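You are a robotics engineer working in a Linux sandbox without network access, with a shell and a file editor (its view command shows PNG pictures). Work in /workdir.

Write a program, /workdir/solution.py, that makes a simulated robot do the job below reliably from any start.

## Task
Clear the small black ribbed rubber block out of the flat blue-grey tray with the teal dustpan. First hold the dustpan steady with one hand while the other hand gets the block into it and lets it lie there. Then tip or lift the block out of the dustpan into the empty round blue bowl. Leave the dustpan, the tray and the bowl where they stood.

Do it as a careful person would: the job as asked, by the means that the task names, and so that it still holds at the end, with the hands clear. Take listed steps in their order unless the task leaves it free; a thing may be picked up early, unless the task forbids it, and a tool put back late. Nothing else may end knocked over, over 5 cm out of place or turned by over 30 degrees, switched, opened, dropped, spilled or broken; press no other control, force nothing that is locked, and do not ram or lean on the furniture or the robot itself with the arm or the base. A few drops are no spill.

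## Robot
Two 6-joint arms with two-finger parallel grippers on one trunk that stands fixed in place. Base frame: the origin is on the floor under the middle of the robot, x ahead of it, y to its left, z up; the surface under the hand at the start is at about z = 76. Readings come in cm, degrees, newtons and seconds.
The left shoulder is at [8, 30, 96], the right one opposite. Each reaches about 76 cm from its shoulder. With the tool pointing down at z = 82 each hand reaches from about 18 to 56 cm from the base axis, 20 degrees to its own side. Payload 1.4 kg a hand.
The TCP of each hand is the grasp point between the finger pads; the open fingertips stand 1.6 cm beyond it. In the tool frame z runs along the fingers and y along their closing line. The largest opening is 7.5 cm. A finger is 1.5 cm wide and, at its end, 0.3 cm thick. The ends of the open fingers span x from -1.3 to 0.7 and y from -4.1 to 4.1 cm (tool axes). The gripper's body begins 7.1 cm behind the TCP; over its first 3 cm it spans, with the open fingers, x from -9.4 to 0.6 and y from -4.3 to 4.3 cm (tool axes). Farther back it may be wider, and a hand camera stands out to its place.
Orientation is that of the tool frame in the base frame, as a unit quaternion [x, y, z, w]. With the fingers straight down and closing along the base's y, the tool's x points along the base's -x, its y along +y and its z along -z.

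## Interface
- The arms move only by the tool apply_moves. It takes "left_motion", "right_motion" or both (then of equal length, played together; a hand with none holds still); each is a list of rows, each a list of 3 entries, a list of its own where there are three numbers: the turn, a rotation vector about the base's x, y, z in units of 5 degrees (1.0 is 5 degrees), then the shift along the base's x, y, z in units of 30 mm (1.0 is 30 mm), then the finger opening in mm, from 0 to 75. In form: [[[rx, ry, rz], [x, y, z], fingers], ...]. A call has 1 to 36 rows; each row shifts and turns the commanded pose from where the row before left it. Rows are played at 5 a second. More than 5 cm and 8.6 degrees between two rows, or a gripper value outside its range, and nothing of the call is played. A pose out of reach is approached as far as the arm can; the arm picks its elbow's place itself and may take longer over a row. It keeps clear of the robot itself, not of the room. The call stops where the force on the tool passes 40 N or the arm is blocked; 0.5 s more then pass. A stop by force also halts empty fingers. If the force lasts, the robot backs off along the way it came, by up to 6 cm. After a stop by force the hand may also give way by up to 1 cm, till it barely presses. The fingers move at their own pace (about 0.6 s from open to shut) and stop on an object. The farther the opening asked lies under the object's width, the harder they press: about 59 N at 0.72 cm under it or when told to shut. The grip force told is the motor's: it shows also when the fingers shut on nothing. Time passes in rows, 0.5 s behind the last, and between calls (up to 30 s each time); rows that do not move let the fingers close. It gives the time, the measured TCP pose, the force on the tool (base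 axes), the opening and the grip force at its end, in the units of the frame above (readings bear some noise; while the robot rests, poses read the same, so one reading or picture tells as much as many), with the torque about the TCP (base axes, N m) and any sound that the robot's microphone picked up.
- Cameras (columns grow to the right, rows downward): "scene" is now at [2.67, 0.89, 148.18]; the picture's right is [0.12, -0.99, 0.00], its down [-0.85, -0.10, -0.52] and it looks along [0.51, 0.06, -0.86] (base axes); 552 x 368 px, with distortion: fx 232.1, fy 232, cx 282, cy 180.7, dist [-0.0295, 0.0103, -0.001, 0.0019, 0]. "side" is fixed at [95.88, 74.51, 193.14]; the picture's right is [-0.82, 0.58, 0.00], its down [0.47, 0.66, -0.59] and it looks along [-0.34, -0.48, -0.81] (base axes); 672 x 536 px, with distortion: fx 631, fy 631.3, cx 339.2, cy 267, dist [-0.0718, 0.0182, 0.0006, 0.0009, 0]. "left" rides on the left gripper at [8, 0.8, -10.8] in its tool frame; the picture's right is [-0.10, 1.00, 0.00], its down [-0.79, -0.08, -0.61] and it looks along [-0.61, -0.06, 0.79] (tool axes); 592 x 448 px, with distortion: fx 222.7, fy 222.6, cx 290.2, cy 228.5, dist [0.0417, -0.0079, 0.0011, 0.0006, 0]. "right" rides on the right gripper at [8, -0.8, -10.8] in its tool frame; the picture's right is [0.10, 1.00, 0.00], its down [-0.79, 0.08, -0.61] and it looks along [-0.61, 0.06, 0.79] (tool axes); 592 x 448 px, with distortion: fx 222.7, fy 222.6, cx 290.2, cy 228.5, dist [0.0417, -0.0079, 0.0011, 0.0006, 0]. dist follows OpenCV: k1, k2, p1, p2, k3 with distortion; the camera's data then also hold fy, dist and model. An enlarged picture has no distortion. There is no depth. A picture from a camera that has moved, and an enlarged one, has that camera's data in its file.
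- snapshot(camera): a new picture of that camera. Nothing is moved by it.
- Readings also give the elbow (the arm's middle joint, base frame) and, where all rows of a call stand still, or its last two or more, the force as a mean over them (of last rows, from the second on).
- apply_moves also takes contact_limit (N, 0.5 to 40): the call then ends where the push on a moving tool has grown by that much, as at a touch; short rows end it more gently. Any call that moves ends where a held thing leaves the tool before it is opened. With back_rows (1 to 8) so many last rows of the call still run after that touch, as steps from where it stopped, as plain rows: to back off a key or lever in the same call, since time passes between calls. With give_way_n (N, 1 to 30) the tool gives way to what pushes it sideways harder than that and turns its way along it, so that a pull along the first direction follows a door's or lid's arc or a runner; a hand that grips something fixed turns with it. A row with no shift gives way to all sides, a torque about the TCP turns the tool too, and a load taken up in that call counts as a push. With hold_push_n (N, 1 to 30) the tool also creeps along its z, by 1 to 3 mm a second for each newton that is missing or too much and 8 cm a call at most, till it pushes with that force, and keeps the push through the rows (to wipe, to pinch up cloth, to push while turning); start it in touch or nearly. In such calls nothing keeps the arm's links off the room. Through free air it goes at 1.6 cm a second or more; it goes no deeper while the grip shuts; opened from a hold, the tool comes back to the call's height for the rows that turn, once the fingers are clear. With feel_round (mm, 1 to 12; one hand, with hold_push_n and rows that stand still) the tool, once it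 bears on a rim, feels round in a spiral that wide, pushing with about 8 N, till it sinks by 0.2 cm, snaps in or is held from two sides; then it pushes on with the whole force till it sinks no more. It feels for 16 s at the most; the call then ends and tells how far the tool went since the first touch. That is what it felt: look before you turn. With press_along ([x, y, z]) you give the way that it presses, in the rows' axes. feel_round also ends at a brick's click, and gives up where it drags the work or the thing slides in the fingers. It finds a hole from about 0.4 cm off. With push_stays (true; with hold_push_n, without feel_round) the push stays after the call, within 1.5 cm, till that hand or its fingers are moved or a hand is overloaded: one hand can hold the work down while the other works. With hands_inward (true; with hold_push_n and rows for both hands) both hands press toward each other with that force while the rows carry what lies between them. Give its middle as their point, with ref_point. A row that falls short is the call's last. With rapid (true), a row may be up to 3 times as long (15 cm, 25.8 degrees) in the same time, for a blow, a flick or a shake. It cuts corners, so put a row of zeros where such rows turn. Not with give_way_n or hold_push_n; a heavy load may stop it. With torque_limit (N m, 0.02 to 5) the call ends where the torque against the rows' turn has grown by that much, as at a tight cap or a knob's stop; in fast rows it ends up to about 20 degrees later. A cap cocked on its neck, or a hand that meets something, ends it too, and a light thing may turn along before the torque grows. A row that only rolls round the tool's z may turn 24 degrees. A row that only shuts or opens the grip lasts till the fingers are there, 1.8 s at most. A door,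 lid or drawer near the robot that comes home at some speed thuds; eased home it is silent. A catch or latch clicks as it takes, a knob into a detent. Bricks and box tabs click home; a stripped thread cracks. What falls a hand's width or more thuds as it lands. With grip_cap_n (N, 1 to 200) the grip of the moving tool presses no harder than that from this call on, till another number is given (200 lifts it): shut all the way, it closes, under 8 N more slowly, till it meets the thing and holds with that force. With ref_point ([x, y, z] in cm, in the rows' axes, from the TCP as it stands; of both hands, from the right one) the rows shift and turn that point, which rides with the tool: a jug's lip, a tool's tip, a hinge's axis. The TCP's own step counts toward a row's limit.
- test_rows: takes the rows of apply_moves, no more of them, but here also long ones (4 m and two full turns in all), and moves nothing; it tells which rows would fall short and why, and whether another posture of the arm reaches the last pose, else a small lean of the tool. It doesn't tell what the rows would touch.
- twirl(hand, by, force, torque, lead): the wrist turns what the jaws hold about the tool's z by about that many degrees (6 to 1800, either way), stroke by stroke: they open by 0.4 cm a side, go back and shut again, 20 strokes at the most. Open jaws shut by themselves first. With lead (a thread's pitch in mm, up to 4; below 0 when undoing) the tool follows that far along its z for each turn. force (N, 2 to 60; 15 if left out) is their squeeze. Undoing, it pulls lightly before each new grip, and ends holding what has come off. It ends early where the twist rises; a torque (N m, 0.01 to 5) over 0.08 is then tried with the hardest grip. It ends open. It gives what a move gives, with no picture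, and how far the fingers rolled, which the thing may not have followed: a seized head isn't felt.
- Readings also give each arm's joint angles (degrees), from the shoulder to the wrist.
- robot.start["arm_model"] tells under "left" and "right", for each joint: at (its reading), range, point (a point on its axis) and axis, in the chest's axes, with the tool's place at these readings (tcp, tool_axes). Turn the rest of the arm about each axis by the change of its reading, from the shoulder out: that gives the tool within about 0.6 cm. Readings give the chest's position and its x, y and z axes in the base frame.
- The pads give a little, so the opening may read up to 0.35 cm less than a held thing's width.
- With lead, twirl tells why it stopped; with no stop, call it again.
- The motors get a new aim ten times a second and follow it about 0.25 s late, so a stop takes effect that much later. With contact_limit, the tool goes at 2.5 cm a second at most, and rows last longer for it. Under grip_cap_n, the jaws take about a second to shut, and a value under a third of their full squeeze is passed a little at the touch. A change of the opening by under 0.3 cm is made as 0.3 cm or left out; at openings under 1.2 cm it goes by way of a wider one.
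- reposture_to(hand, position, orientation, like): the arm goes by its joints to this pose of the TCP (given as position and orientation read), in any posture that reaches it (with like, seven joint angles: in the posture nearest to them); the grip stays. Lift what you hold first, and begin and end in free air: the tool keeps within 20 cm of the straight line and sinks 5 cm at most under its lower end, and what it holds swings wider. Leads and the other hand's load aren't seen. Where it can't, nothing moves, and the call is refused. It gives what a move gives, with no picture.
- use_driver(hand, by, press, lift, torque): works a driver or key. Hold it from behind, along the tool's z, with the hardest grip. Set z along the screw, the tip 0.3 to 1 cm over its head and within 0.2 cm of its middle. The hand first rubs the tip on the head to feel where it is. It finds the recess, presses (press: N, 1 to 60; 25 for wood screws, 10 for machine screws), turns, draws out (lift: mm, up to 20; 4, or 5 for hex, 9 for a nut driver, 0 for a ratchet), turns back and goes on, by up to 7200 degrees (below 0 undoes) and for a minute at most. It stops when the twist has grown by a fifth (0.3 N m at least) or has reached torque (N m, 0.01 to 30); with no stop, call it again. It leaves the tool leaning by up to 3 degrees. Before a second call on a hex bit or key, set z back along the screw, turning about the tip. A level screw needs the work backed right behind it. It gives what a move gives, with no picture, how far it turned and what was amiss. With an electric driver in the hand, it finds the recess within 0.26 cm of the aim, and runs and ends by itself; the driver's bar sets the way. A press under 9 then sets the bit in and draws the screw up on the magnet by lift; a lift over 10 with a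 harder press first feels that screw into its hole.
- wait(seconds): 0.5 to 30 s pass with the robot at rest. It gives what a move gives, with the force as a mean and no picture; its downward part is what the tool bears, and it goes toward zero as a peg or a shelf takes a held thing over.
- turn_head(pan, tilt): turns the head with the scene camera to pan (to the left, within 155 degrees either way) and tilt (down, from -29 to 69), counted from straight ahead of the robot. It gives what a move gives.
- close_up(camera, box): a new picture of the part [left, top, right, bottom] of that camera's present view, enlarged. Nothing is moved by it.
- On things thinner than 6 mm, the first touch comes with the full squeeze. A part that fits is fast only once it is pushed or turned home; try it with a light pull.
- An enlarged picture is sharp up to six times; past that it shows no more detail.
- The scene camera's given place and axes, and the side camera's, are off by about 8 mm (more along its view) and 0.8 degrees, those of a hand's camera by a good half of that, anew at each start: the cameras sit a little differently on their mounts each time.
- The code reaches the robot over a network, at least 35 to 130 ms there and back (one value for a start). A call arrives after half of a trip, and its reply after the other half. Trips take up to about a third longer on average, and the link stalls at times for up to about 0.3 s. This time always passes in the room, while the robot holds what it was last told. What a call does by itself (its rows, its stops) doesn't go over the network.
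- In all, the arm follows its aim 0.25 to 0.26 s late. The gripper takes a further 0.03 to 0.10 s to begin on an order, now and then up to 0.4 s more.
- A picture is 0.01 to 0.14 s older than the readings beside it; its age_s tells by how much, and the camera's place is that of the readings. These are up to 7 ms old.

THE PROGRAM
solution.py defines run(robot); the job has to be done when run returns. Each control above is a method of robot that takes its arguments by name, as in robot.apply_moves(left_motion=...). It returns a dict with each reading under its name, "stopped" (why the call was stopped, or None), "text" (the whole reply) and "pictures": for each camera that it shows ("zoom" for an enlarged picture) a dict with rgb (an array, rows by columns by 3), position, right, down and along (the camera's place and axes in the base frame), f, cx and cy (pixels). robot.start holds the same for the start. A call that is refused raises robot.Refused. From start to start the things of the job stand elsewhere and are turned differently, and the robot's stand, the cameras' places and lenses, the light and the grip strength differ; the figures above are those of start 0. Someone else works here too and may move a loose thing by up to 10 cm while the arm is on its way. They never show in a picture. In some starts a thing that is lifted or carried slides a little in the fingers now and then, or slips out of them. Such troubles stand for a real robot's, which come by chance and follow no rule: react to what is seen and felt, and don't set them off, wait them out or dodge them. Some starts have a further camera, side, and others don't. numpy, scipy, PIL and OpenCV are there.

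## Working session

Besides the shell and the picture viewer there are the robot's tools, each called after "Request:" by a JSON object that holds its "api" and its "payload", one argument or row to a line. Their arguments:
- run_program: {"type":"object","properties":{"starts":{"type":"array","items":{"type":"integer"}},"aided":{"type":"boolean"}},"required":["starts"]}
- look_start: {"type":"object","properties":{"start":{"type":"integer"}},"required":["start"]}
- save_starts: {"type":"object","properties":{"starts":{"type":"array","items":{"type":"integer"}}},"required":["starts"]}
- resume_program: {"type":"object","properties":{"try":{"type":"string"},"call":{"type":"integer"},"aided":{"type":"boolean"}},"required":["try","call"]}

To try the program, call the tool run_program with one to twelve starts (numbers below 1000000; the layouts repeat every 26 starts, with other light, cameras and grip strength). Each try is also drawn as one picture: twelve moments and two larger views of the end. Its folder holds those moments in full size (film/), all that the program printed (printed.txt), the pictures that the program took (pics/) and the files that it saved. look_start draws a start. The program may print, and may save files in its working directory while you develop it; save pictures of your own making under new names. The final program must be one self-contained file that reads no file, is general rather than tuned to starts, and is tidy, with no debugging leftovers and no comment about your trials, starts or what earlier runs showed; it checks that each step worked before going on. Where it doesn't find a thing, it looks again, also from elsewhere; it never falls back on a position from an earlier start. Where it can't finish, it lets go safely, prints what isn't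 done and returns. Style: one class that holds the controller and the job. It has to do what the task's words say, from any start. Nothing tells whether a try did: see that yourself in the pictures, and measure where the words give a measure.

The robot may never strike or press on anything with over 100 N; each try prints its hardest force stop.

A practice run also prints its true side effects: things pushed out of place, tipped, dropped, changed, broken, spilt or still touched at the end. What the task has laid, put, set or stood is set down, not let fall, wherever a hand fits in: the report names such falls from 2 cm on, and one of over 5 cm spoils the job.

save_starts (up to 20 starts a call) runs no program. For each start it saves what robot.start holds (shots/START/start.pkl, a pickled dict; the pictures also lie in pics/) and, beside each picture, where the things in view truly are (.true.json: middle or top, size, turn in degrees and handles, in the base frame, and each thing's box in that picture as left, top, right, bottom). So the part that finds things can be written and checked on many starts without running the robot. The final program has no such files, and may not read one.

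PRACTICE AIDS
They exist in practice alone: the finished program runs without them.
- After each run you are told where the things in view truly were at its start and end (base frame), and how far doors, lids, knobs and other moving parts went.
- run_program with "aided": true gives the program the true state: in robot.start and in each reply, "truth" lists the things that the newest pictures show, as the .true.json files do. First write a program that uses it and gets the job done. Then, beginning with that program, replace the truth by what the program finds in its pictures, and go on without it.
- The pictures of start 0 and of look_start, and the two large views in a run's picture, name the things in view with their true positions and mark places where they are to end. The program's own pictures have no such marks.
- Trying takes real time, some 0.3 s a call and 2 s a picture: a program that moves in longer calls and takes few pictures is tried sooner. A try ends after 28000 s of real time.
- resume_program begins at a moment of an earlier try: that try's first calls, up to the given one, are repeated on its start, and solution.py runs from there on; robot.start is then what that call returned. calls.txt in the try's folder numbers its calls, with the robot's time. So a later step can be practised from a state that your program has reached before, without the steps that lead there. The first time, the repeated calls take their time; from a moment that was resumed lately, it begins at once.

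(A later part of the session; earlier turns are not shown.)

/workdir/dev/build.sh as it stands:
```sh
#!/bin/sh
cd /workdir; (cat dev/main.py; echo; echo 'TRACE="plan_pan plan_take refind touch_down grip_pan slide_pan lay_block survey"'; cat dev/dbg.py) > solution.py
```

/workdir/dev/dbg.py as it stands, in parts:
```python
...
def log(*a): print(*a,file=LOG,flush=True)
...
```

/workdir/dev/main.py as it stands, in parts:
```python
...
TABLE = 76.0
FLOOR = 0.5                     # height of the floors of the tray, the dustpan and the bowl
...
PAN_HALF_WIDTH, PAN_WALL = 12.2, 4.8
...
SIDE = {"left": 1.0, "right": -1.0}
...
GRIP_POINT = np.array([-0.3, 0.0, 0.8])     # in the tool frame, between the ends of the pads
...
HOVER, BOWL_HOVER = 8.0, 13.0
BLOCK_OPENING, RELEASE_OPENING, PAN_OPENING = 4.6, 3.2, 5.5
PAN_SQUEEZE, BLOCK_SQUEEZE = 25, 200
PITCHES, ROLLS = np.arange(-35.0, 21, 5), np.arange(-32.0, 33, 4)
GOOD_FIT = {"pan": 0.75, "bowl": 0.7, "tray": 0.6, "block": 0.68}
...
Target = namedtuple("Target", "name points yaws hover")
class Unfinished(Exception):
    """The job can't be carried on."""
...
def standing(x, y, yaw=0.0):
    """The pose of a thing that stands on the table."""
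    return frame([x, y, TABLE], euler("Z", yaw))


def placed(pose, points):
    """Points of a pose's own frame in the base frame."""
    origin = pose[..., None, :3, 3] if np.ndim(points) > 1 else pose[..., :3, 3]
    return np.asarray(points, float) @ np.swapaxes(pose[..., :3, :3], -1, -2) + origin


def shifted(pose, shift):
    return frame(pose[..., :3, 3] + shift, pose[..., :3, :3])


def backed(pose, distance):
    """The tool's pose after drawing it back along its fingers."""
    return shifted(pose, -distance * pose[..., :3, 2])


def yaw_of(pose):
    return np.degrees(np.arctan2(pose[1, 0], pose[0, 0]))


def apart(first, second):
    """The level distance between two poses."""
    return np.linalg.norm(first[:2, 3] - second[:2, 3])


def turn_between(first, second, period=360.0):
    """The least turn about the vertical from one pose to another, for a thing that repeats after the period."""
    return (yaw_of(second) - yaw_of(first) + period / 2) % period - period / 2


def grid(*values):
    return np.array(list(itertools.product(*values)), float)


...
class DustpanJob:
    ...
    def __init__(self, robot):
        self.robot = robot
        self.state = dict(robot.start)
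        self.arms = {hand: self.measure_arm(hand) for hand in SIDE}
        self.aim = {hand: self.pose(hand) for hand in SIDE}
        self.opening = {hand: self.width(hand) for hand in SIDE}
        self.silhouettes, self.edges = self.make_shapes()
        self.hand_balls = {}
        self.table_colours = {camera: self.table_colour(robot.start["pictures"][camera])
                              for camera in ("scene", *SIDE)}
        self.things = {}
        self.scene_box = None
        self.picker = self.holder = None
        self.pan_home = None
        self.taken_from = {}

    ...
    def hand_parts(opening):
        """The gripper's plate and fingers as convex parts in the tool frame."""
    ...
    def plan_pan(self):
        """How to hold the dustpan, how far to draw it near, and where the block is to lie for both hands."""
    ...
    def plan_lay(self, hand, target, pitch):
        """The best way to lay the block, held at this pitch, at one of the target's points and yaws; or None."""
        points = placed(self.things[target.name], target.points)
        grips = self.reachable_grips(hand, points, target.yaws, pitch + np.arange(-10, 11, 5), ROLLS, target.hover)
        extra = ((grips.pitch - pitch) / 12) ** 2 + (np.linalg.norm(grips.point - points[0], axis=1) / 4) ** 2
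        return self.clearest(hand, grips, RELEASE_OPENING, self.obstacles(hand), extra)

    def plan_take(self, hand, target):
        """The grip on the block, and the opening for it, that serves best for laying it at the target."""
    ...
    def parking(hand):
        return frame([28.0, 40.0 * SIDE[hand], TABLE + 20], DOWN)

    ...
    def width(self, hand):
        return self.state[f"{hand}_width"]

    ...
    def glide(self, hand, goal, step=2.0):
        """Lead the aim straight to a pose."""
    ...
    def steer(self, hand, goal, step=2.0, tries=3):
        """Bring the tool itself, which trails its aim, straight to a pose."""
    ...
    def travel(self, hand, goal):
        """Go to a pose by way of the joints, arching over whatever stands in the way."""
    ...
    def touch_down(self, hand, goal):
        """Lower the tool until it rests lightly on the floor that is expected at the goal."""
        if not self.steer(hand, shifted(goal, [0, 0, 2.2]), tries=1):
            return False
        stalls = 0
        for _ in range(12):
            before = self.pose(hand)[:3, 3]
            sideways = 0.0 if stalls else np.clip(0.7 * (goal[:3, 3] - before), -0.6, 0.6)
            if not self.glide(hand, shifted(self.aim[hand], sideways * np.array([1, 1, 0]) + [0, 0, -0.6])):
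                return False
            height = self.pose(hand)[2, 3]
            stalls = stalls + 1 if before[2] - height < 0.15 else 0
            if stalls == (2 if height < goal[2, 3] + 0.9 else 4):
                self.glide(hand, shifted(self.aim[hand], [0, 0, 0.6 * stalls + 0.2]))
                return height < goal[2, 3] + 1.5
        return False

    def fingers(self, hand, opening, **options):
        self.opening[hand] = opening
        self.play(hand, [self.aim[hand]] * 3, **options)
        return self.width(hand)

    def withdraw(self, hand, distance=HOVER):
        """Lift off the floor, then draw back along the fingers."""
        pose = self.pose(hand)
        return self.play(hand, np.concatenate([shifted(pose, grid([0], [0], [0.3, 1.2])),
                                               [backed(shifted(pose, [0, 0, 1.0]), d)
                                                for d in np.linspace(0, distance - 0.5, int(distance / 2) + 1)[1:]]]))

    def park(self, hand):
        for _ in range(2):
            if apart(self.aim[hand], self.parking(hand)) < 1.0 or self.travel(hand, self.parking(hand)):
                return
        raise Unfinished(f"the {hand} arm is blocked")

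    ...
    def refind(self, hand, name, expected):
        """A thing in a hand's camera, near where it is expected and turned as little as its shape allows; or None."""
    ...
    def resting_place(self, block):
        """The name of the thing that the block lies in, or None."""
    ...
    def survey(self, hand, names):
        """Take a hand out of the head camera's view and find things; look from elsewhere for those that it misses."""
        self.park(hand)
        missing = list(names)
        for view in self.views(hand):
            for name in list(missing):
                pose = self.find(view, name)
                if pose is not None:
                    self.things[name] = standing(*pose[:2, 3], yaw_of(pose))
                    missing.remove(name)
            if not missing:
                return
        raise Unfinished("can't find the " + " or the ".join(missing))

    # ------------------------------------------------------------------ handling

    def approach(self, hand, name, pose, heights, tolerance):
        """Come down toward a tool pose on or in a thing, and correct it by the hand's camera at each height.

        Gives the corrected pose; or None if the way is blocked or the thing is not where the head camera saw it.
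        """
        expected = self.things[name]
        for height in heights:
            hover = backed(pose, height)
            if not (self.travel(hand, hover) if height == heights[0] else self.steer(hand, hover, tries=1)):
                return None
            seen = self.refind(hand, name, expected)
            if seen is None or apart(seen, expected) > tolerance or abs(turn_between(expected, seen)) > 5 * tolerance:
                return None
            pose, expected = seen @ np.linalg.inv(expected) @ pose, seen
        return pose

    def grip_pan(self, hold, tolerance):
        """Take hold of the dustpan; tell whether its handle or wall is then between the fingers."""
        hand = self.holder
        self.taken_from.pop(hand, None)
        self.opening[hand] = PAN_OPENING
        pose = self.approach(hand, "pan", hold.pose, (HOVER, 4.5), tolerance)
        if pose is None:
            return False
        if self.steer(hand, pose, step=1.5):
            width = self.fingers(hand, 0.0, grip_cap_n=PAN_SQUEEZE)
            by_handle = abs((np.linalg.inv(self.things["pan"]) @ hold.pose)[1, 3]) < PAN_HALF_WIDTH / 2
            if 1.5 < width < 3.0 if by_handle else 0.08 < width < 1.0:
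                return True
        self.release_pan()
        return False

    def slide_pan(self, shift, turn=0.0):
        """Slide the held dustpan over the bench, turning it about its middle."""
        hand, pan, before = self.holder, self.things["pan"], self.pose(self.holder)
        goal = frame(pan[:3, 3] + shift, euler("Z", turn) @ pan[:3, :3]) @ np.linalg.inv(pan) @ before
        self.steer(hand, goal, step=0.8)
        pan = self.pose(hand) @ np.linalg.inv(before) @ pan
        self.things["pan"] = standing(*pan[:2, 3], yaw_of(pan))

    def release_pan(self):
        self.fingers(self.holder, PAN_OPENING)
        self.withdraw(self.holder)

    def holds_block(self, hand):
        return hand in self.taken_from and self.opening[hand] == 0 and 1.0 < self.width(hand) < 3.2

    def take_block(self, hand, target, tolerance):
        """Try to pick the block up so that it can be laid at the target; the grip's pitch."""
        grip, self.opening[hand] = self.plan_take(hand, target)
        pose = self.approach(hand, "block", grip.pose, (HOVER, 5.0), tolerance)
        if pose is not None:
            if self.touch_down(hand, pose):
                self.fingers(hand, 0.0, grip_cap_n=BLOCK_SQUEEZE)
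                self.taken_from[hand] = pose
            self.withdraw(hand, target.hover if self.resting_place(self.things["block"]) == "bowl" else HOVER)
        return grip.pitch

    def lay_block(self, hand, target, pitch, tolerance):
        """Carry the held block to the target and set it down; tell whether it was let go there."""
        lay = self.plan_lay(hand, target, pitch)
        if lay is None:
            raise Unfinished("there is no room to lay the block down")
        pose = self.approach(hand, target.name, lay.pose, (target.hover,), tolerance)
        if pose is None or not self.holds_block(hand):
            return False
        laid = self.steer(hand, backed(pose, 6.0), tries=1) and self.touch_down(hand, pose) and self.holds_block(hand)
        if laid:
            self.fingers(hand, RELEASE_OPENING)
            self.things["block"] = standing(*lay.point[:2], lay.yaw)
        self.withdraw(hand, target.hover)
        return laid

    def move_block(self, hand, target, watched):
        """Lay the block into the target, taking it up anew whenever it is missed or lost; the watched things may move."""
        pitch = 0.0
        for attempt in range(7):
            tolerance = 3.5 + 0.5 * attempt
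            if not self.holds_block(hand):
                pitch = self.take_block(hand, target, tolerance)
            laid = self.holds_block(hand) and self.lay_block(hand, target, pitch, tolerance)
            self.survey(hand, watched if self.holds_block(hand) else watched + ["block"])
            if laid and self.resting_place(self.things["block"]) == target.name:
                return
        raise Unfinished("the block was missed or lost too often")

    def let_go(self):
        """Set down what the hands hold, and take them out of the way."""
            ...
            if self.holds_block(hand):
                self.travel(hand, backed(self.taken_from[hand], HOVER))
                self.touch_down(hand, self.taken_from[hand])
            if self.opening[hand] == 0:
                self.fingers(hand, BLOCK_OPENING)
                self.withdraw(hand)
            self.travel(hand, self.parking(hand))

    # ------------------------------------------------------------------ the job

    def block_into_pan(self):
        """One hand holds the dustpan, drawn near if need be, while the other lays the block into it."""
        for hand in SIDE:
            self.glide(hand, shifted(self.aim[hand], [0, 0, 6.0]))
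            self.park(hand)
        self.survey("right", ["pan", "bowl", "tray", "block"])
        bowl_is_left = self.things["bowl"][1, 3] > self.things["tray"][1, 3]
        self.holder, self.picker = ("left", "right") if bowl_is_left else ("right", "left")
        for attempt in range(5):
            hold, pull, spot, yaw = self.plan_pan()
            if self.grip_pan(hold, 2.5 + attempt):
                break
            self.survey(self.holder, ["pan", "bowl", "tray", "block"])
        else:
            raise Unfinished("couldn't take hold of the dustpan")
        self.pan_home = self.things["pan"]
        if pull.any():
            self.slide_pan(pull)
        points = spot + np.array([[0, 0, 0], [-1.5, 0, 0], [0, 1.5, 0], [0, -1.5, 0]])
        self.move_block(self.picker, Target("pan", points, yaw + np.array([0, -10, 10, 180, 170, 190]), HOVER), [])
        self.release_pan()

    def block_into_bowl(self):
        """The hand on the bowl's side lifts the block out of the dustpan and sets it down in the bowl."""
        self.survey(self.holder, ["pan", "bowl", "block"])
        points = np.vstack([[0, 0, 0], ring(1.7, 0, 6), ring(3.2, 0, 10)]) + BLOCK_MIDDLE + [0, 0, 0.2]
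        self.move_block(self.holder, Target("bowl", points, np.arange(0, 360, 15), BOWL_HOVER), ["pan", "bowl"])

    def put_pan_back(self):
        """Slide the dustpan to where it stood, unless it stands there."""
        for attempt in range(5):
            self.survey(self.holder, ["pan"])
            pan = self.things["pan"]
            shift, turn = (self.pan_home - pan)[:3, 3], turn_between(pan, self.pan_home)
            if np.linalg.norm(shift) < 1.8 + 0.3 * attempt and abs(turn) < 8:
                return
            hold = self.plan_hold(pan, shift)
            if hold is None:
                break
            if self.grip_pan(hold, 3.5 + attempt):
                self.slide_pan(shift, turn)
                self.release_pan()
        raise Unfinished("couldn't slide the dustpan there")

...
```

```bash
cd /workdir && cut -c1-170 runs/011_start2/log.txt | sed -n '46,200p'
```

```text
    #28 t43.0 r n3 d[0.0, 0.0, 0.0] {'grip_cap_n': 200} -> [49.54, -30.35, 78.06] off[0.4, -0.0, 0.3] F[0.2, 0.5, 1.0] w1.82/57.8 
  TRUE block [49.3, -30.0, 77.2] -90.0 0 [76.4, 78.0]
    #29 t44.8 r n6 d[0.2, -0.0, 8.8]  -> [49.27, -30.34, 85.77] off[-0.2, 0.0, -0.8] F[-2.1, 0.6, -3.0] w1.82/58.1 
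  TRUE block [49.0, -30.0, 84.8] -90.0 1 [84.0, 85.6]
plan_lay G(c0.4 [50.9, -9.9, 77.3] y290 p0 r0)
    #30 t47.3 r n9 d[1.3, 20.8, -0.5]  -> [50.8, -9.72, 86.41] off[0.0, -0.1, 0.3] F[-9.8, -3.2, -0.9] w1.82/58.0 
    #31 picture right
      fit pan ([46.4, -3.2, 76.2]@[-4, 0, 1] 0.97)
refind(right pan [44.9, -4.8, 76.0]@[0, 0, 0]) = [46.4, -3.2, 76.2]@[-4, 0, 1] [0.2s]
    #32 t48.6 r n2 d[1.1, 1.3, -2.1]  -> [51.95, -8.74, 84.28] off[0.1, -0.4, 0.3] F[-10.5, -4.4, -0.6] w1.82/58.3 
    #33 t49.6 r n2 d[-0.0, 0.4, -3.8]  -> [52.14, -8.19, 80.74] off[0.3, -0.3, 0.6] F[1.7, 0.2, 1.6] w1.82/58.4 
    #34 t50.4 r n1 d[-0.1, -0.1, -0.6]  -> [51.79, -8.36, 79.71] off[0.1, -0.4, 0.2] F[3.1, 1.6, 0.1] w1.81/58.0 
    #35 t51.2 r n1 d[0.1, 0.0, -0.6]  -> [51.84, -8.28, 79.41] off[0.1, -0.3, 0.5] F[-8.0, -3.5, 0.8] w1.81/57.9 
    #36 t52.0 r n1 d[0.1, -0.0, -0.6]  -> [51.86, -8.29, 78.76] off[0.0, -0.3, 0.4] F[-5.2, -1.6, 1.0] w1.81/58.0 
    #37 t52.8 r n1 d[0.0, -0.0, -0.6]  -> [52.2, -8.16, 78.39] off[0.3, -0.1, 0.7] F[3.4, 0.2, 2.2] w1.81/58.3 
    #38 t53.6 r n1 d[-0.2, -0.1, -0.6]  -> [52.21, -8.18, 78.22] off[0.5, 0.0, 1.1] F[6.3, 1.7, 3.9] w1.81/57.9 
    #39 t54.5 r n1 d[-0.2, -0.1, -0.6]  -> [52.24, -8.26, 78.19] off[0.7, 0.0, 1.7] F[8.5, 1.7, 4.6] w1.81/58.4 
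    #40 t55.8 r n1 d[0.0, 0.0, -0.6]  -> [52.19, -8.14, 78.09] off[0.7, 0.2, 2.2] F[6.5, 2.2, 7.4] w1.81/58.1 
    #41 t56.6 r n1 d[0.0, 0.0, 1.4]  -> [52.16, -8.18, 78.22] off[0.7, 0.1, 0.9] F[4.6, 2.2, 2.0] w1.81/58.1 
touch_down(right [51.9, -8.3, 78.3]@[107, -1, 179]) = True [0.0s]
    #42 t58.0 r n3 d[0.0, 0.0, 0.0]  -> [51.75, -8.28, 78.23] off[0.2, 0.0, 0.9] F[2.0, 0.9, 3.1] w3.2/0.1 
    #43 t59.8 r n6 d[0.2, -0.1, 9.4]  -> [51.62, -8.49, 86.06] off[-0.1, -0.0, -0.7] F[-5.7, -1.4, -0.9] w3.22/0.2 
lay_block(right (pan . [120, 110, 130, 300, 290, 310] 8.00) 0.00 3.50) = True [0.3s]
    #44 t64.3 r n19 d[-23.7, -31.6, 9.3]  -> [28.36, -40.07, 95.91] off[0.4, -0.1, -0.1] F[6.5, -1.1, 2.1] w3.22/0.1 
  TRUE block [51.6, -8.9, 77.2] -70.0 0 [76.4, 78.0]
    #45 picture scene
    #46 picture scene
    #47 t67.3 r n9 d[14.0, 15.0, 2.0]  -> [41.97, -25.11, 98.04] off[-0.0, -0.1, 0.0] F[-8.8, -1.0, -3.2] w3.22/0.1 
    #48 picture right
  things {'block': '[54.1, -9.2, 76.0]@[107, 0, 0]'}
survey(right (block)) = None [1.5s]
    #49 t69.8 l n3 d[0.0, 0.0, 0.0]  -> [32.65, -4.56, 81.16] off[0.4, -0.1, 0.1] F[1.4, 0.1, 0.4] w5.54/0.0 
    #50 t71.6 l n6 d[-1.0, 1.2, 8.3]  -> [31.01, -3.0, 88.65] off[-0.1, 0.3, -0.8] F[-0.1, 0.3, -1.9] w5.54/0.1 
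    #51 t76.1 l n19 d[-3.2, 43.3, 6.6]  -> [28.26, 40.01, 95.86] off[0.3, 0.0, -0.1] F[4.8, 0.3, 1.4] w5.54/0.3 
    #52 picture scene
  things {'pan': '[44.9, -4.6, 76.0]@[0, 0, 0]', 'bowl': '[50.2, 23.0, 76.0]@[15, 0, 0]', 'block': '[51.3, -9.8, 76.0]@[110, 0, 0]'}
survey(left (pan bowl block)) = None [0.8s]
plan_take(left (bowl . . 13.00)) = (G(c4.0 [51.3, -9.8, 77.3] y290 p-30 r4) 4.60) [1.3s]
    #53 t83.5 l n23 d[21.2, -45.6, -11.2]  -> [49.2, -5.07, 85.08] off[-0.0, 0.5, 0.3] F[-10.8, 7.9, -0.4] w4.74/0.0 
    #54 picture left
refind(left block [51.3, -9.8, 76.0]@[110, 0, 0]) = [51.7, -10.9, 76.0]@[110, 0, 0] [0.1s]
    #55 t84.9 l n3 d[1.0, -3.0, -2.9]  -> [50.52, -8.41, 82.13] off[0.3, 0.2, 0.3] F[-9.1, 7.7, -0.7] w4.74/0.0 
    #56 picture left
refind(left block [51.7, -10.9, 76.0]@[110, 0, 0]) = [51.5, -10.7, 76.0]@[110, 0, 0] [0.2s]
    #57 t86.2 l n2 d[0.7, -1.7, -2.1]  -> [51.21, -10.2, 80.24] off[0.2, 0.1, 0.5] F[-9.7, 9.3, 0.0] w4.74/0.0 
    #58 t87.0 l n1 d[0.0, 0.1, -0.6]  -> [51.18, -10.17, 79.86] off[0.1, 0.0, 0.7] F[-5.9, 5.6, 1.4] w4.74/0.0 
    #59 t87.8 l n1 d[0.1, 0.1, -0.6]  -> [51.25, -10.24, 79.38] off[0.2, -0.1, 0.8] F[8.0, -5.5, 1.0] w4.74/0.1 
    #60 t88.6 l n1 d[0.0, 0.1, -0.6]  -> [51.24, -10.11, 78.95] off[0.2, -0.1, 1.0] F[3.3, -2.6, 3.2] w4.74/0.1 
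    #61 t89.4 l n1 d[0.0, 0.0, -0.6]  -> [51.24, -10.1, 78.9] off[0.1, -0.1, 1.6] F[-1.8, 1.4, 4.0] w4.74/0.3 
    #62 t90.2 l n1 d[0.0, 0.0, -0.6]  -> [51.34, -10.22, 78.86] off[0.2, -0.2, 2.1] F[-8.6, 6.0, 4.1] w4.74/0.1 
    #63 t91.1 l n1 d[0.0, 0.0, -0.6]  -> [51.63, -10.47, 78.88] off[0.5, -0.4, 2.7] F[-3.2, 2.3, 5.3] w4.74/0.5 
    #64 t92.0 l n1 d[0.0, 0.0, -0.6]  -> [51.99, -10.78, 78.9] off[0.9, -0.8, 3.4] F[3.3, -2.5, 7.9] w4.74/0.2 
    #65 t93.2 l n2 d[0.0, 0.0, 2.6]  -> [51.75, -10.55, 79.04] off[0.7, -0.5, 0.9] F[6.7, -4.3, 0.2] w4.73/0.1 
touch_down(left [51.3, -10.1, 77.8]@[108, 30, 175]) = True [0.0s]
    #66 t94.6 l n3 d[0.0, 0.0, 0.0] {'grip_cap_n': 200} -> [51.61, -10.6, 78.89] off[0.5, -0.6, 0.7] F[5.7, -5.2, 1.8] w1.81/57.8 
    #67 t96.4 l n6 d[-1.3, 3.0, 8.1]  -> [49.62, -7.08, 85.18] off[-0.2, -0.0, -1.1] F[12.9, -10.3, -0.2] w1.81/57.6 
plan_lay G(c2.7 [47.2, 24.1, 77.5] y345 p-25 r0)
    #68 t100.4 l n15 d[-8.5, 32.8, 3.6]  -> [41.52, 25.5, 89.71] off[0.2, -0.2, -0.2] F[-0.3, -0.7, -0.9] w1.81/57.8 
  TRUE pan [45.9, -4.3, 79.2] 0.0 0 [76.0, 82.4]
  TRUE block [40.9, 25.7, 88.6] -18.0 7 [87.4, 89.8]
    #69 picture left
      fit bowl ([51.4, 23.3, 76.2]@[15, 0, -1] 0.93)
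refind(left bowl [50.2, 23.0, 76.0]@[15, 0, 0]) = [51.4, 23.3, 76.2]@[15, 0, -1] [0.1s]
    #70 t102.0 l n4 d[3.8, -0.1, -6.0]  -> [45.02, 25.38, 84.11] off[-0.1, -0.3, 0.3] F[-0.1, 0.2, 1.3] w1.81/57.9 
  TRUE block [44.4, 25.5, 83.0] -17.0 6 [81.9, 84.1]
    #71 t103.2 l n3 d[2.8, -0.7, -3.6]  -> [47.45, 24.92, 80.34] off[-0.4, -0.0, 0.1] F[-5.3, 1.3, 2.0] w1.8/57.3 
  TRUE block [46.9, 25.2, 79.2] -17.0 6 [78.1, 80.4]
    #72 t104.0 l n1 d[0.3, -0.2, -0.6]  -> [47.73, 24.82, 79.63] off[-0.4, 0.0, 0.0] F[-4.5, 1.8, 0.9] w1.8/58.2 
  TRUE block [47.2, 25.2, 78.5] -17.0 6 [77.3, 79.7]
    #73 t104.9 l n1 d[0.1, -0.1, -0.6]  -> [47.89, 24.71, 79.12] off[-0.3, -0.0, 0.1] F[1.8, -1.0, -0.6] w1.8/58.3 
  TRUE block [47.3, 25.1, 78.0] -17.0 6 [76.8, 79.1]
    #74 t105.8 l n1 d[-0.1, -0.0, -0.6]  -> [48.32, 24.64, 78.82] off[0.2, -0.1, 0.4] F[3.0, -0.8, -0.2] w1.8/58.2 
  TRUE block [47.8, 25.0, 77.7] -17.0 5 [76.6, 78.8]
    #75 t106.6 l n1 d[-0.4, 0.0, -0.6]  -> [48.37, 24.65, 78.59] off[0.6, -0.1, 0.8] F[2.1, 0.5, 3.0] w1.8/57.3 
    #76 t107.4 l n1 d[-0.4, 0.0, -0.6]  -> [48.53, 24.6, 78.49] off[1.1, -0.2, 1.3] F[3.1, 0.4, 6.6] w1.8/58.3 
  TRUE block [48.1, 25.0, 77.4] -17.0 3 [76.4, 78.4]
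  TRUE bowl [51.5, 23.6, 80.6] -50.0 0 [76.0, 85.3]
    #77 t108.3 l n1 d[0.0, 0.0, -0.6]  -> [48.74, 24.61, 78.42] off[1.4, -0.1, 1.8] F[-0.5, 0.1, 6.5] w1.8/57.7 
    #78 t109.1 l n1 d[0.0, 0.0, 1.4]  -> [48.69, 24.57, 78.54] off[1.3, -0.2, 0.5] F[3.1, 0.0, 0.1] w1.8/58.2 
touch_down(left [47.8, 24.7, 78.3]@[165, 26, -179]) = True [0.0s]
    #79 t110.5 l n3 d[0.0, 0.0, 0.0]  -> [48.4, 24.63, 78.43] off[1.0, -0.1, 0.4] F[2.8, -0.6, -0.5] w3.2/0.3 
  TRUE block [48.2, 24.9, 77.2] -16.0 0 [76.4, 78.0]
    #80 t112.7 l n8 d[-4.6, 1.5, 12.5]  -> [42.78, 26.27, 90.1] off[0.0, 0.0, -0.4] F[3.0, -0.1, -2.5] w3.2/0.1 
lay_block(left (bowl . . 13.00) -30.00 3.50) = True [0.5s]
    #81 t115.1 l n9 d[-14.8, 13.8, 5.5]  -> [27.97, 39.68, 95.45] off[-0.0, -0.3, -0.5] F[-2.0, -1.5, -2.5] w3.2/0.1 
    #82 picture scene
  things {'pan': '[45.5, -5.2, 76.0]@[0, 0, 0]', 'bowl': '[50.7, 22.9, 76.0]@[15, 0, 0]', 'block': '[47.7, 24.3, 76.0]@[165, 0, 0]'}
survey(left (pan bowl block)) = None [0.5s]
    #83 picture scene
  things {'pan': '[45.5, -5.2, 76.0]@[0, 0, 0]'}
survey(left (pan)) = None [0.1s]
    #84 t120.6 l n19 d[3.6, -44.1, -6.6]  -> [31.39, -3.82, 89.78] off[-0.2, 0.3, 0.4] F[-4.6, 5.5, -0.7] w5.5/0.1 
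    #85 picture left
      fit pan ([46.3, -5.5, 76.2]@[1, 0, -1] 0.99)
refind(left pan [45.5, -5.2, 76.0]@[0, 0, 0]) = [46.3, -5.5, 76.2]@[1, 0, -1] [0.1s]
    #86 t122.1 l n3 d[1.5, -1.1, -3.7]  -> [33.22, -5.16, 86.13] off[0.1, 0.0, 0.5] F[-5.0, 5.2, 0.7] w5.5/0.0 
    #87 picture left
      fit pan ([46.3, -5.3, 76.2]@[1, 0, -2] 0.99)
refind(left pan [46.3, -5.5, 76.2]@[1, 0, -1]) = [46.3, -5.3, 76.2]@[1, 0, -2] [0.1s]
    #88 t123.7 l n4 d[0.6, -0.1, -4.5]  -> [33.75, -5.56, 81.79] off[0.0, -0.2, 0.6] F[-2.8, 3.5, 2.6] w5.5/0.0 
    #89 t126.5 l n3 d[0.0, 0.0, 0.0] {'grip_cap_n': 25} -> [33.72, -5.27, 81.6] off[0.0, 0.0, 0.4] F[-3.7, 3.3, 2.1] w2.36/22.7 
  TRUE pan [45.9, -4.6, 79.2] 1.0 0 [76.0, 82.4]
grip_pan(G(c4.9 [33.4, -5.3, 80.8] y0 p-10 r-8) 3.50) = True [0.3s]
    #90 t129.1 l n10 d[6.5, -3.7, 0.0]  -> [39.43, -8.33, 81.58] off[-0.8, 0.7, 0.4] F[-10.4, 10.4, 1.9] w2.3/21.9 
  TRUE pan [51.5, -7.6, 79.2] 1.0 0 [76.0, 82.4]
    #91 t130.1 l n2 d[0.8, -0.6, 0.0]  -> [40.12, -8.81, 81.59] off[-0.9, 0.9, 0.4] F[-10.4, 9.0, 0.8] w2.29/20.6 
  TRUE pan [52.1, -8.0, 79.2] 1.0 0 [76.0, 82.4]
slide_pan([6.5, -3.8, 0.0] -0.24) = None [0.0s]
    #92 t131.5 l n3 d[0.0, 0.0, 0.0]  -> [40.6, -9.4, 81.61] off[-0.4, 0.3, 0.4] F[-4.9, 4.7, -0.2] w5.5/0.1 
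    #93 t133.4 l n6 d[-1.8, 1.3, 8.7]  -> [39.02, -8.06, 88.86] off[-0.1, 0.3, -1.0] F[2.3, -0.9, -1.9] w5.5/0.0 
    #94 t138.4 l n22 d[-11.2, 48.3, 6.1]  -> [28.31, 39.95, 95.95] off[0.3, -0.1, -0.0] F[3.4, 0.1, 2.6] w5.5/0.1 
    #95 picture scene
  things {'pan': '[51.8, -9.0, 76.0]@[1, 0, 0]'}
survey(left (pan)) = None [0.1s]
```

View /workdir/runs/011_start2/film.png

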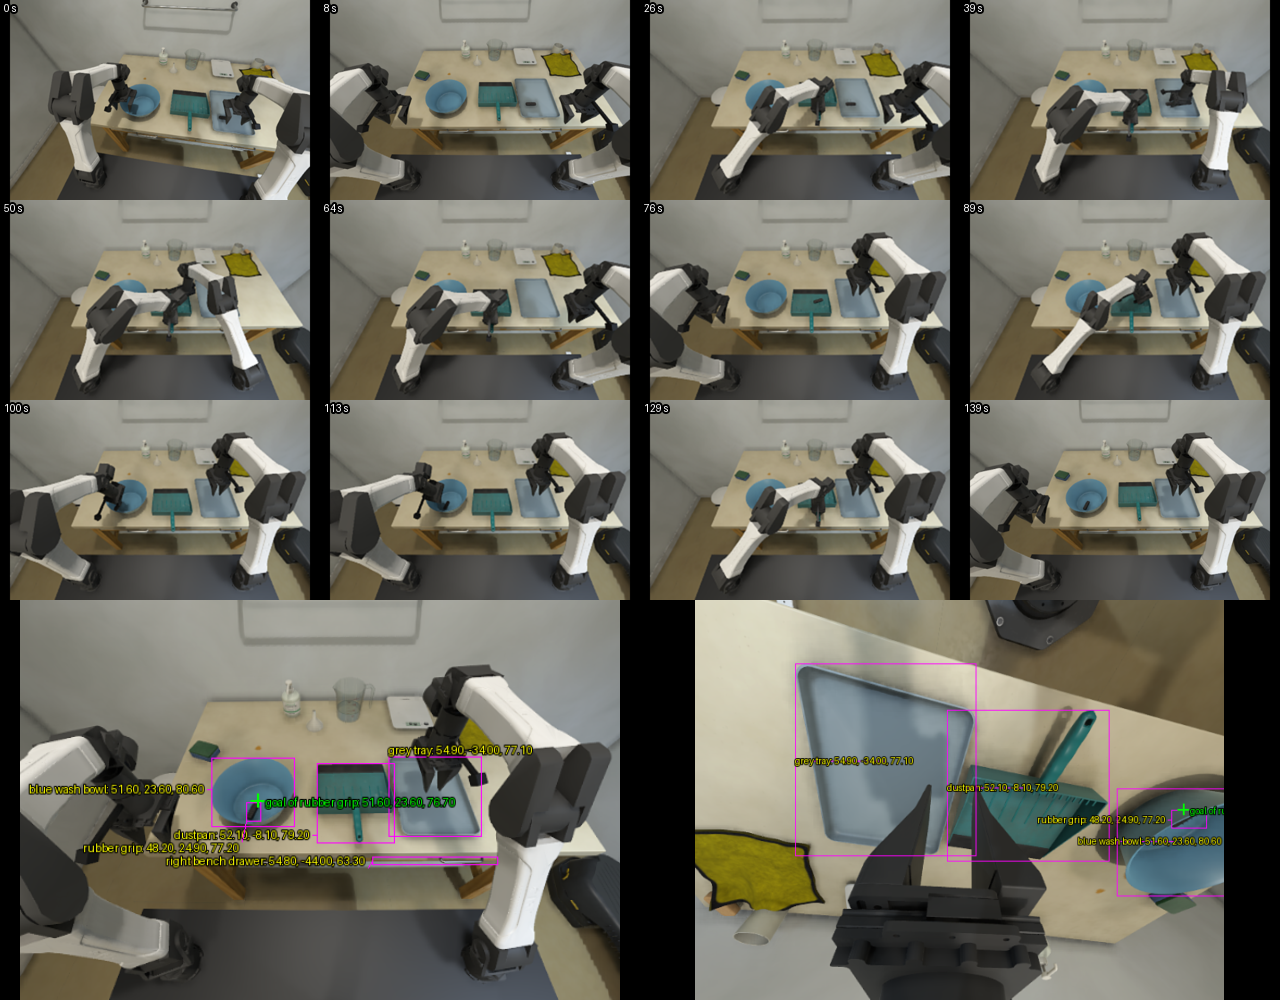

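```bash
cd /workdir && python - <<'EOF'
s=open('dev/main.py').read()
def rep(a,b,n=1):
    global s
    assert s.count(a)==n,(a,s.count(a)); s=s.replace(a,b)
def between(a,b,new):
    global s
    i=s.index(a); k=s.index(b,i) if b else len(s); s=s[:i]+new+s[k:]
rep('''        if not self.steer(hand, shifted(goal, [0, 0, 2.2]), tries=1):
''','''        tips = placed(goal, self.hand_parts(self.width(hand))[1] * [[[1, 1, 1]], [[1, -1, 1]]])
        goal = shifted(goal, [0, 0, max(TABLE + FLOOR - tips[..., 2].min(), 0.0)])
        if not self.steer(hand, shifted(goal, [0, 0, 2.0]), tries=1):
''')
rep('''        tips = placed(goal, self.hand_parts(self.width(hand))[1] * [[[1, 1, 1]], [[1, -1, 1]]])
        goal = shifted(goal, [0, 0, max(TABLE + FLOOR - tips[..., 2].min(), 0.0)])
''','''        lowest = placed(goal, np.vstack(self.hand_parts(self.width(hand))))[:, 2].min()
        goal = shifted(goal, [0, 0, max(TABLE + FLOOR - lowest, 0.0)])
''')
rep('''            if not missing:
                return
        raise Unfinished("can't find the " + " or the ".join(missing))
''','''            if not missing:
                break
        self.park(hand)
        if missing:
            raise Unfinished("can't find the " + " or the ".join(missing))
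''')
rep('''            if seen is None or apart(seen, expected) > tolerance or abs(turn_between(expected, seen)) > 5 * tolerance:
                return None
''','''            if seen is None:
                return None
            if apart(seen, expected) > tolerance or abs(turn_between(expected, seen)) > 5 * tolerance:
                self.things[name] = standing(*seen[:2, 3], yaw_of(seen))
                return None
''')
between('    def grip_pan(','    def slide_pan(','''    def holds(self, hand, name):
        """Whether the fingers are shut on that thing, going by their opening."""
        return self.gripped[hand] == name and GRIP_WIDTHS[name][0] < self.width(hand) < GRIP_WIDTHS[name][1]

    def grip(self, hand, name, squeeze):
        self.fingers(hand, 0.0, grip_cap_n=squeeze)
        self.gripped[hand] = name

    def release(self, hand, opening, distance=HOVER):
        self.fingers(hand, opening)
        self.gripped[hand] = None
        self.withdraw(hand, distance)

    def grip_pan(self, hold, tolerance):
        """Take hold of the dustpan; tell whether its handle or wall is then between the fingers."""
        hand = self.holder
        self.opening[hand] = PAN_OPENING
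        pose = self.approach(hand, "pan", hold.pose, (HOVER, 4.5), tolerance)
        if pose is None:
            return False
        if self.steer(hand, pose, step=1.5):
            by_handle = abs((np.linalg.inv(self.things["pan"]) @ hold.pose)[1, 3]) < PAN_HALF_WIDTH / 2
            self.grip(hand, "handle" if by_handle else "wall", PAN_SQUEEZE)
        if not self.holds_pan():
            self.release(hand, PAN_OPENING)
        return self.holds_pan()

    def holds_pan(self):
        return self.holds(self.holder, "handle") or self.holds(self.holder, "wall")

''')
between('    def release_pan(','    # ------------------------------------------------------------------ the job','''    def take_block(self, hand, target, tolerance):
        """Try to pick the block up so that it can be laid at the target; the grip's pitch."""
        grip, self.opening[hand] = self.plan_take(hand, target)
        hover = BOWL_HOVER if self.resting_place(self.things["block"]) == "bowl" else HOVER
        pose = self.approach(hand, "block", grip.pose, (hover, 5.0), tolerance)
        if pose is not None:
            if self.touch_down(hand, pose):
                self.grip(hand, "block", BLOCK_SQUEEZE)
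                self.taken_from = pose
            self.withdraw(hand, hover)
        return grip.pitch

    def lay_block(self, hand, target, pitch, tolerance):
        """Carry the held block to the target and set it down; tell whether the hand's camera then sees it lie there."""
        for _ in range(2):
            lay = self.plan_lay(hand, target, pitch)
            if lay is None:
                raise Unfinished("there is no room to lay the block down")
            pose = self.approach(hand, target.name, lay.pose, (target.hover,), tolerance)
            if not self.holds(hand, "block"):
                return False
            if pose is not None:
                break
        else:
            return False
        if not (self.steer(hand, backed(pose, 6.0), tries=1) and self.touch_down(hand, pose) and self.holds(hand, "block")):
            self.withdraw(hand, target.hover)
            return False
        self.release(hand, RELEASE_OPENING, target.hover)
        expected = standing(*placed(pose, GRIP_POINT)[:2], lay.yaw)
        seen = self.refind(hand, "block", expected)
        return seen is not None and apart(seen, expected) < 3.5

    def move_block(self, hand, target, surroundings):
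        """Lay the block into the target, taking it up anew whenever it is missed or lost."""
        pitch = 0.0
        for attempt in range(7):
            tolerance = 3.5 + 0.5 * attempt
            if not self.holds(hand, "block"):
                pitch = self.take_block(hand, target, tolerance)
            carried = self.holds(hand, "block")
            if carried and self.lay_block(hand, target, pitch, tolerance):
                return
            if self.holds(hand, "block"):
                self.survey(hand, surroundings)
                continue
            laid = self.gripped[hand] is None and carried
            self.gripped[hand] = None
            self.survey(hand, surroundings + ["block"])
            if laid and self.resting_place(self.things["block"]) == target.name:
                return
        raise Unfinished("the block was missed or lost too often")

    def let_go(self):
        """Set down what the hands hold, and take them out of the way."""
        for hand in sorted(SIDE, key=lambda hand: hand == self.holder):
            if self.holds(hand, "block"):
                self.travel(hand, backed(self.taken_from, HOVER))
                self.touch_down(hand, self.taken_from)
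            if self.gripped[hand]:
                self.release(hand, BLOCK_OPENING)
            self.travel(hand, self.parking(hand))

''')
between('    def block_into_pan(','    def block_into_bowl(','''    def block_into_pan(self):
        """One hand holds the dustpan, drawn near if need be, while the other lays the block into it."""
        for hand in SIDE:
            self.glide(hand, shifted(self.aim[hand], [0, 0, 6.0]))
            self.park(hand)
        for attempt in range(6):
            self.survey(self.holder, ["pan", "bowl", "tray", "block"])
            if self.things["bowl"][1, 3] * SIDE[self.holder] < self.things["tray"][1, 3] * SIDE[self.holder]:
                self.holder, self.picker = self.picker, self.holder
            hold, pull, spot, yaw = self.plan_pan()
            if not self.grip_pan(hold, 2.5 + attempt):
                continue
            if self.pan_home is None:
                self.pan_home = self.things["pan"]
            if pull.any():
                self.slide_pan(pull)
            if self.holds_pan():
                points = spot + np.array([[0, 0, 0], [-1.5, 0, 0], [0, 1.5, 0], [0, -1.5, 0]])
                self.move_block(self.picker, Target("pan", points, yaw + grid([0, 180], [0, -10, 10]).sum(1), HOVER), ["tray"])
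                self.park(self.picker)
            held = self.holds_pan()
            self.release(self.holder, PAN_OPENING)
            if held:
                return
        raise Unfinished("couldn't get hold of the dustpan")

''')
rep('''                self.slide_pan(shift, turn)
                self.release_pan()
''','''                self.slide_pan(shift, turn)
                self.release(self.holder, PAN_OPENING)
''')
rep('''        self.picker = self.holder = None
''','''        self.holder, self.picker = "left", "right"
        self.gripped = {hand: None for hand in SIDE}
''')
rep("self.taken_from = {}","self.taken_from = None")
rep('''PITCHES, ROLLS =''','''GRIP_WIDTHS = {"handle": (1.5, 3.0), "wall": (0.08, 1.0), "block": (1.0, 3.2)}
PITCHES, ROLLS =''')
open('dev/main.py','w').write(s)
s=open('dev/dbg.py').read()
s=s.replace("self.holds_block(hand)","self.holds(hand,'block')")
open('dev/dbg.py','w').write(s)
EOF
grep -n "holds_block\|release_pan" dev/main.py; sh dev/build.sh
cat > dev/sum.sh <<'EOF'
#!/bin/sh
# short view of a run's log
for d in "$@"; do echo "== $d"; grep -v "^    #.*-> \|picture\|^      fit\|^  TRUE\|^survey" $d/log.txt | sed 's/, 76.0\]//g; s/, 0, 0\]/]/g; s/ \[[0-9.]*s\]$//' | cut -c1-150; grep "STOP\|NOTE" $d/log.txt | cut -c1-260; cat $d/printed.txt; done
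EOF
chmod +x dev/sum.sh
```

```text
(no output)
```

Request:
{"api": "run_program", "payload": {
  "starts": [0,3,8,24],
  "aided": true
}}

```text
start 0: the program ran to its end; ended at 136 s after 94 calls; force stops 0; side effects: none; picture: runs/012_start0/film.png
truly, at the start (base frame, cm): dustpan middle [52.2, -3.0, 79.2], turned 0.0 degrees; rubber grip middle [49.0, -25.0, 77.2], turned -90.0 degrees; dustpan top [56.0, -3.0, 76.5], turned 0.0 degrees; blue wash bowl middle [57.6, 27.7, 80.6], turned 148.0 degrees; grey tray middle [55.0, -29.0, 77.1], turned -90.0 degrees; left bench drawer middle [54.8, 23.0, 63.3], slid to 0.0 (shut 0.0, open 31.0); right bench drawer middle [54.8, -39.0, 63.3], slid to 0.0 (shut 0.0, open 31.0); sponge middle [75.0, 53.0, 77.6]
truly, at the end (base frame, cm): dustpan middle [51.8, -3.4, 79.2], turned -1.0 degrees; rubber grip middle [54.5, 28.7, 77.2], turned 166.0 degrees; dustpan top [55.6, -3.4, 76.5], turned -1.0 degrees; blue wash bowl middle [58.1, 27.7, 80.6], turned 148.0 degrees; grey tray middle [55.1, -29.0, 77.1], turned -90.0 degrees; right bench drawer middle [54.8, -39.0, 63.3], slid to 0.0 (shut 0.0, open 31.0)
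truly, parts that move: left bench drawer slides from 0 (shut) to 310 (open) mm: 0 at the start, 0 to 0 on the way, 0 at the end; right bench drawer slides from 0 (shut) to 310 (open) mm: 0 at the start, 0 to 0 on the way, 0 at the end; kitchen scale tare button slides from 0 (shut) to 2 (open) mm: -0 at the start, -0 to -0 on the way, -0 at the end

start 3: the program ran to its end; ended at 174 s after 108 calls; force stops 0; side effects: none; picture: runs/012_start3/film.png
truly, at the start (base frame, cm): dustpan middle [57.2, -8.0, 79.2], turned 0.0 degrees; rubber grip middle [54.0, -30.0, 77.2], turned -90.0 degrees; dustpan top [61.0, -8.0, 76.5], turned 0.0 degrees; blue wash bowl middle [53.4, 23.6, 80.6], turned -95.0 degrees; grey tray middle [60.0, -34.0, 77.1], turned -90.0 degrees; left bench drawer middle [59.8, 18.0, 63.3], slid to 0.0 (shut 0.0, open 31.0); right bench drawer middle [59.8, -44.0, 63.3], slid to 0.0 (shut 0.0, open 31.0)
truly, at the end (base frame, cm): dustpan middle [57.2, -8.5, 79.2], turned 0.0 degrees; rubber grip middle [62.3, 26.2, 77.2], turned -84.0 degrees; dustpan top [61.0, -8.6, 76.5], turned 0.0 degrees; blue wash bowl middle [59.7, 24.1, 80.6], turned -96.0 degrees; grey tray middle [59.6, -34.0, 77.1], turned -90.0 degrees
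truly, parts that move: left bench drawer slides from 0 (shut) to 310 (open) mm: 0 at the start, 0 to 0 on the way, 0 at the end; right bench drawer slides from 0 (shut) to 310 (open) mm: 0 at the start, 0 to 0 on the way, 0 at the end; kitchen scale tare button slides from 0 (shut) to 2 (open) mm: -0 at the start, -0 to -0 on the way, -0 at the end

start 8: the program ran to its end; ended at 123 s after 86 calls; force stops 0; side effects: none; picture: runs/012_start8/film.png
truly, at the start (base frame, cm): dustpan middle [62.2, -3.0, 79.2], turned 0.0 degrees; rubber grip middle [59.0, -25.0, 77.2], turned -90.0 degrees; dustpan top [66.0, -3.0, 76.5], turned 0.0 degrees; blue wash bowl middle [56.5, 27.8, 80.6], turned 33.0 degrees; grey tray middle [65.0, -29.0, 77.1], turned -90.0 degrees; left bench drawer middle [64.8, 23.0, 63.3], slid to 0.0 (shut 0.0, open 31.0); right bench drawer middle [64.8, -39.0, 63.3], slid to 0.0 (shut 0.0, open 31.0)
truly, at the end (base frame, cm): dustpan middle [62.2, -2.2, 79.2], turned -1.0 degrees; rubber grip middle [58.0, 29.4, 77.2], turned 151.0 degrees; dustpan top [66.0, -2.2, 76.5], turned -1.0 degrees; blue wash bowl middle [56.8, 27.8, 80.6], turned 33.0 degrees; grey tray middle [65.0, -29.0, 77.1], turned -90.0 degrees
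truly, parts that move: left bench drawer slides from 0 (shut) to 310 (open) mm: 0 at the start, 0 to 0 on the way, 0 at the end; right bench drawer slides from 0 (shut) to 310 (open) mm: 0 at the start, 0 to 0 on the way, 0 at the end; kitchen scale tare button slides from 0 (shut) to 2 (open) mm: -0 at the start, -0 to -0 on the way, -0 at the end

start 24: the program ran to its end; ended at 131 s after 90 calls; force stops 0; side effects: none; picture: runs/012_start24/film.png
truly, at the start (base frame, cm): dustpan middle [68.4, -3.0, 79.2], turned -172.0 degrees; rubber grip middle [54.0, -30.0, 77.2], turned -90.0 degrees; dustpan top [64.7, -3.5, 76.5], turned -172.0 degrees; blue wash bowl middle [52.3, 30.9, 80.6], turned -79.0 degrees; grey tray middle [60.0, -34.0, 77.1], turned -90.0 degrees; left bench drawer middle [59.8, 18.0, 63.3], slid to 0.0 (shut 0.0, open 31.0); right bench drawer middle [59.8, -44.0, 63.3], slid to 0.0 (shut 0.0, open 31.0)
truly, at the end (base frame, cm): dustpan middle [68.0, -3.9, 79.2], turned -174.0 degrees; rubber grip middle [53.1, 31.4, 77.2], turned 179.0 degrees; dustpan top [64.2, -4.3, 76.5], turned -174.0 degrees; blue wash bowl middle [52.3, 30.9, 80.6], turned -79.0 degrees; grey tray middle [59.9, -34.0, 77.1], turned -90.0 degrees
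truly, parts that move: left bench drawer slides from 0 (shut) to 310 (open) mm: 0 at the start, 0 to 0 on the way, 0 at the end; right bench drawer slides from 0 (shut) to 310 (open) mm: 0 at the start, 0 to 0 on the way, 0 at the end; kitchen scale tare button slides from 0 (shut) to 2 (open) mm: -0 at the start, -0 to -0 on the way, -0 at the end
```

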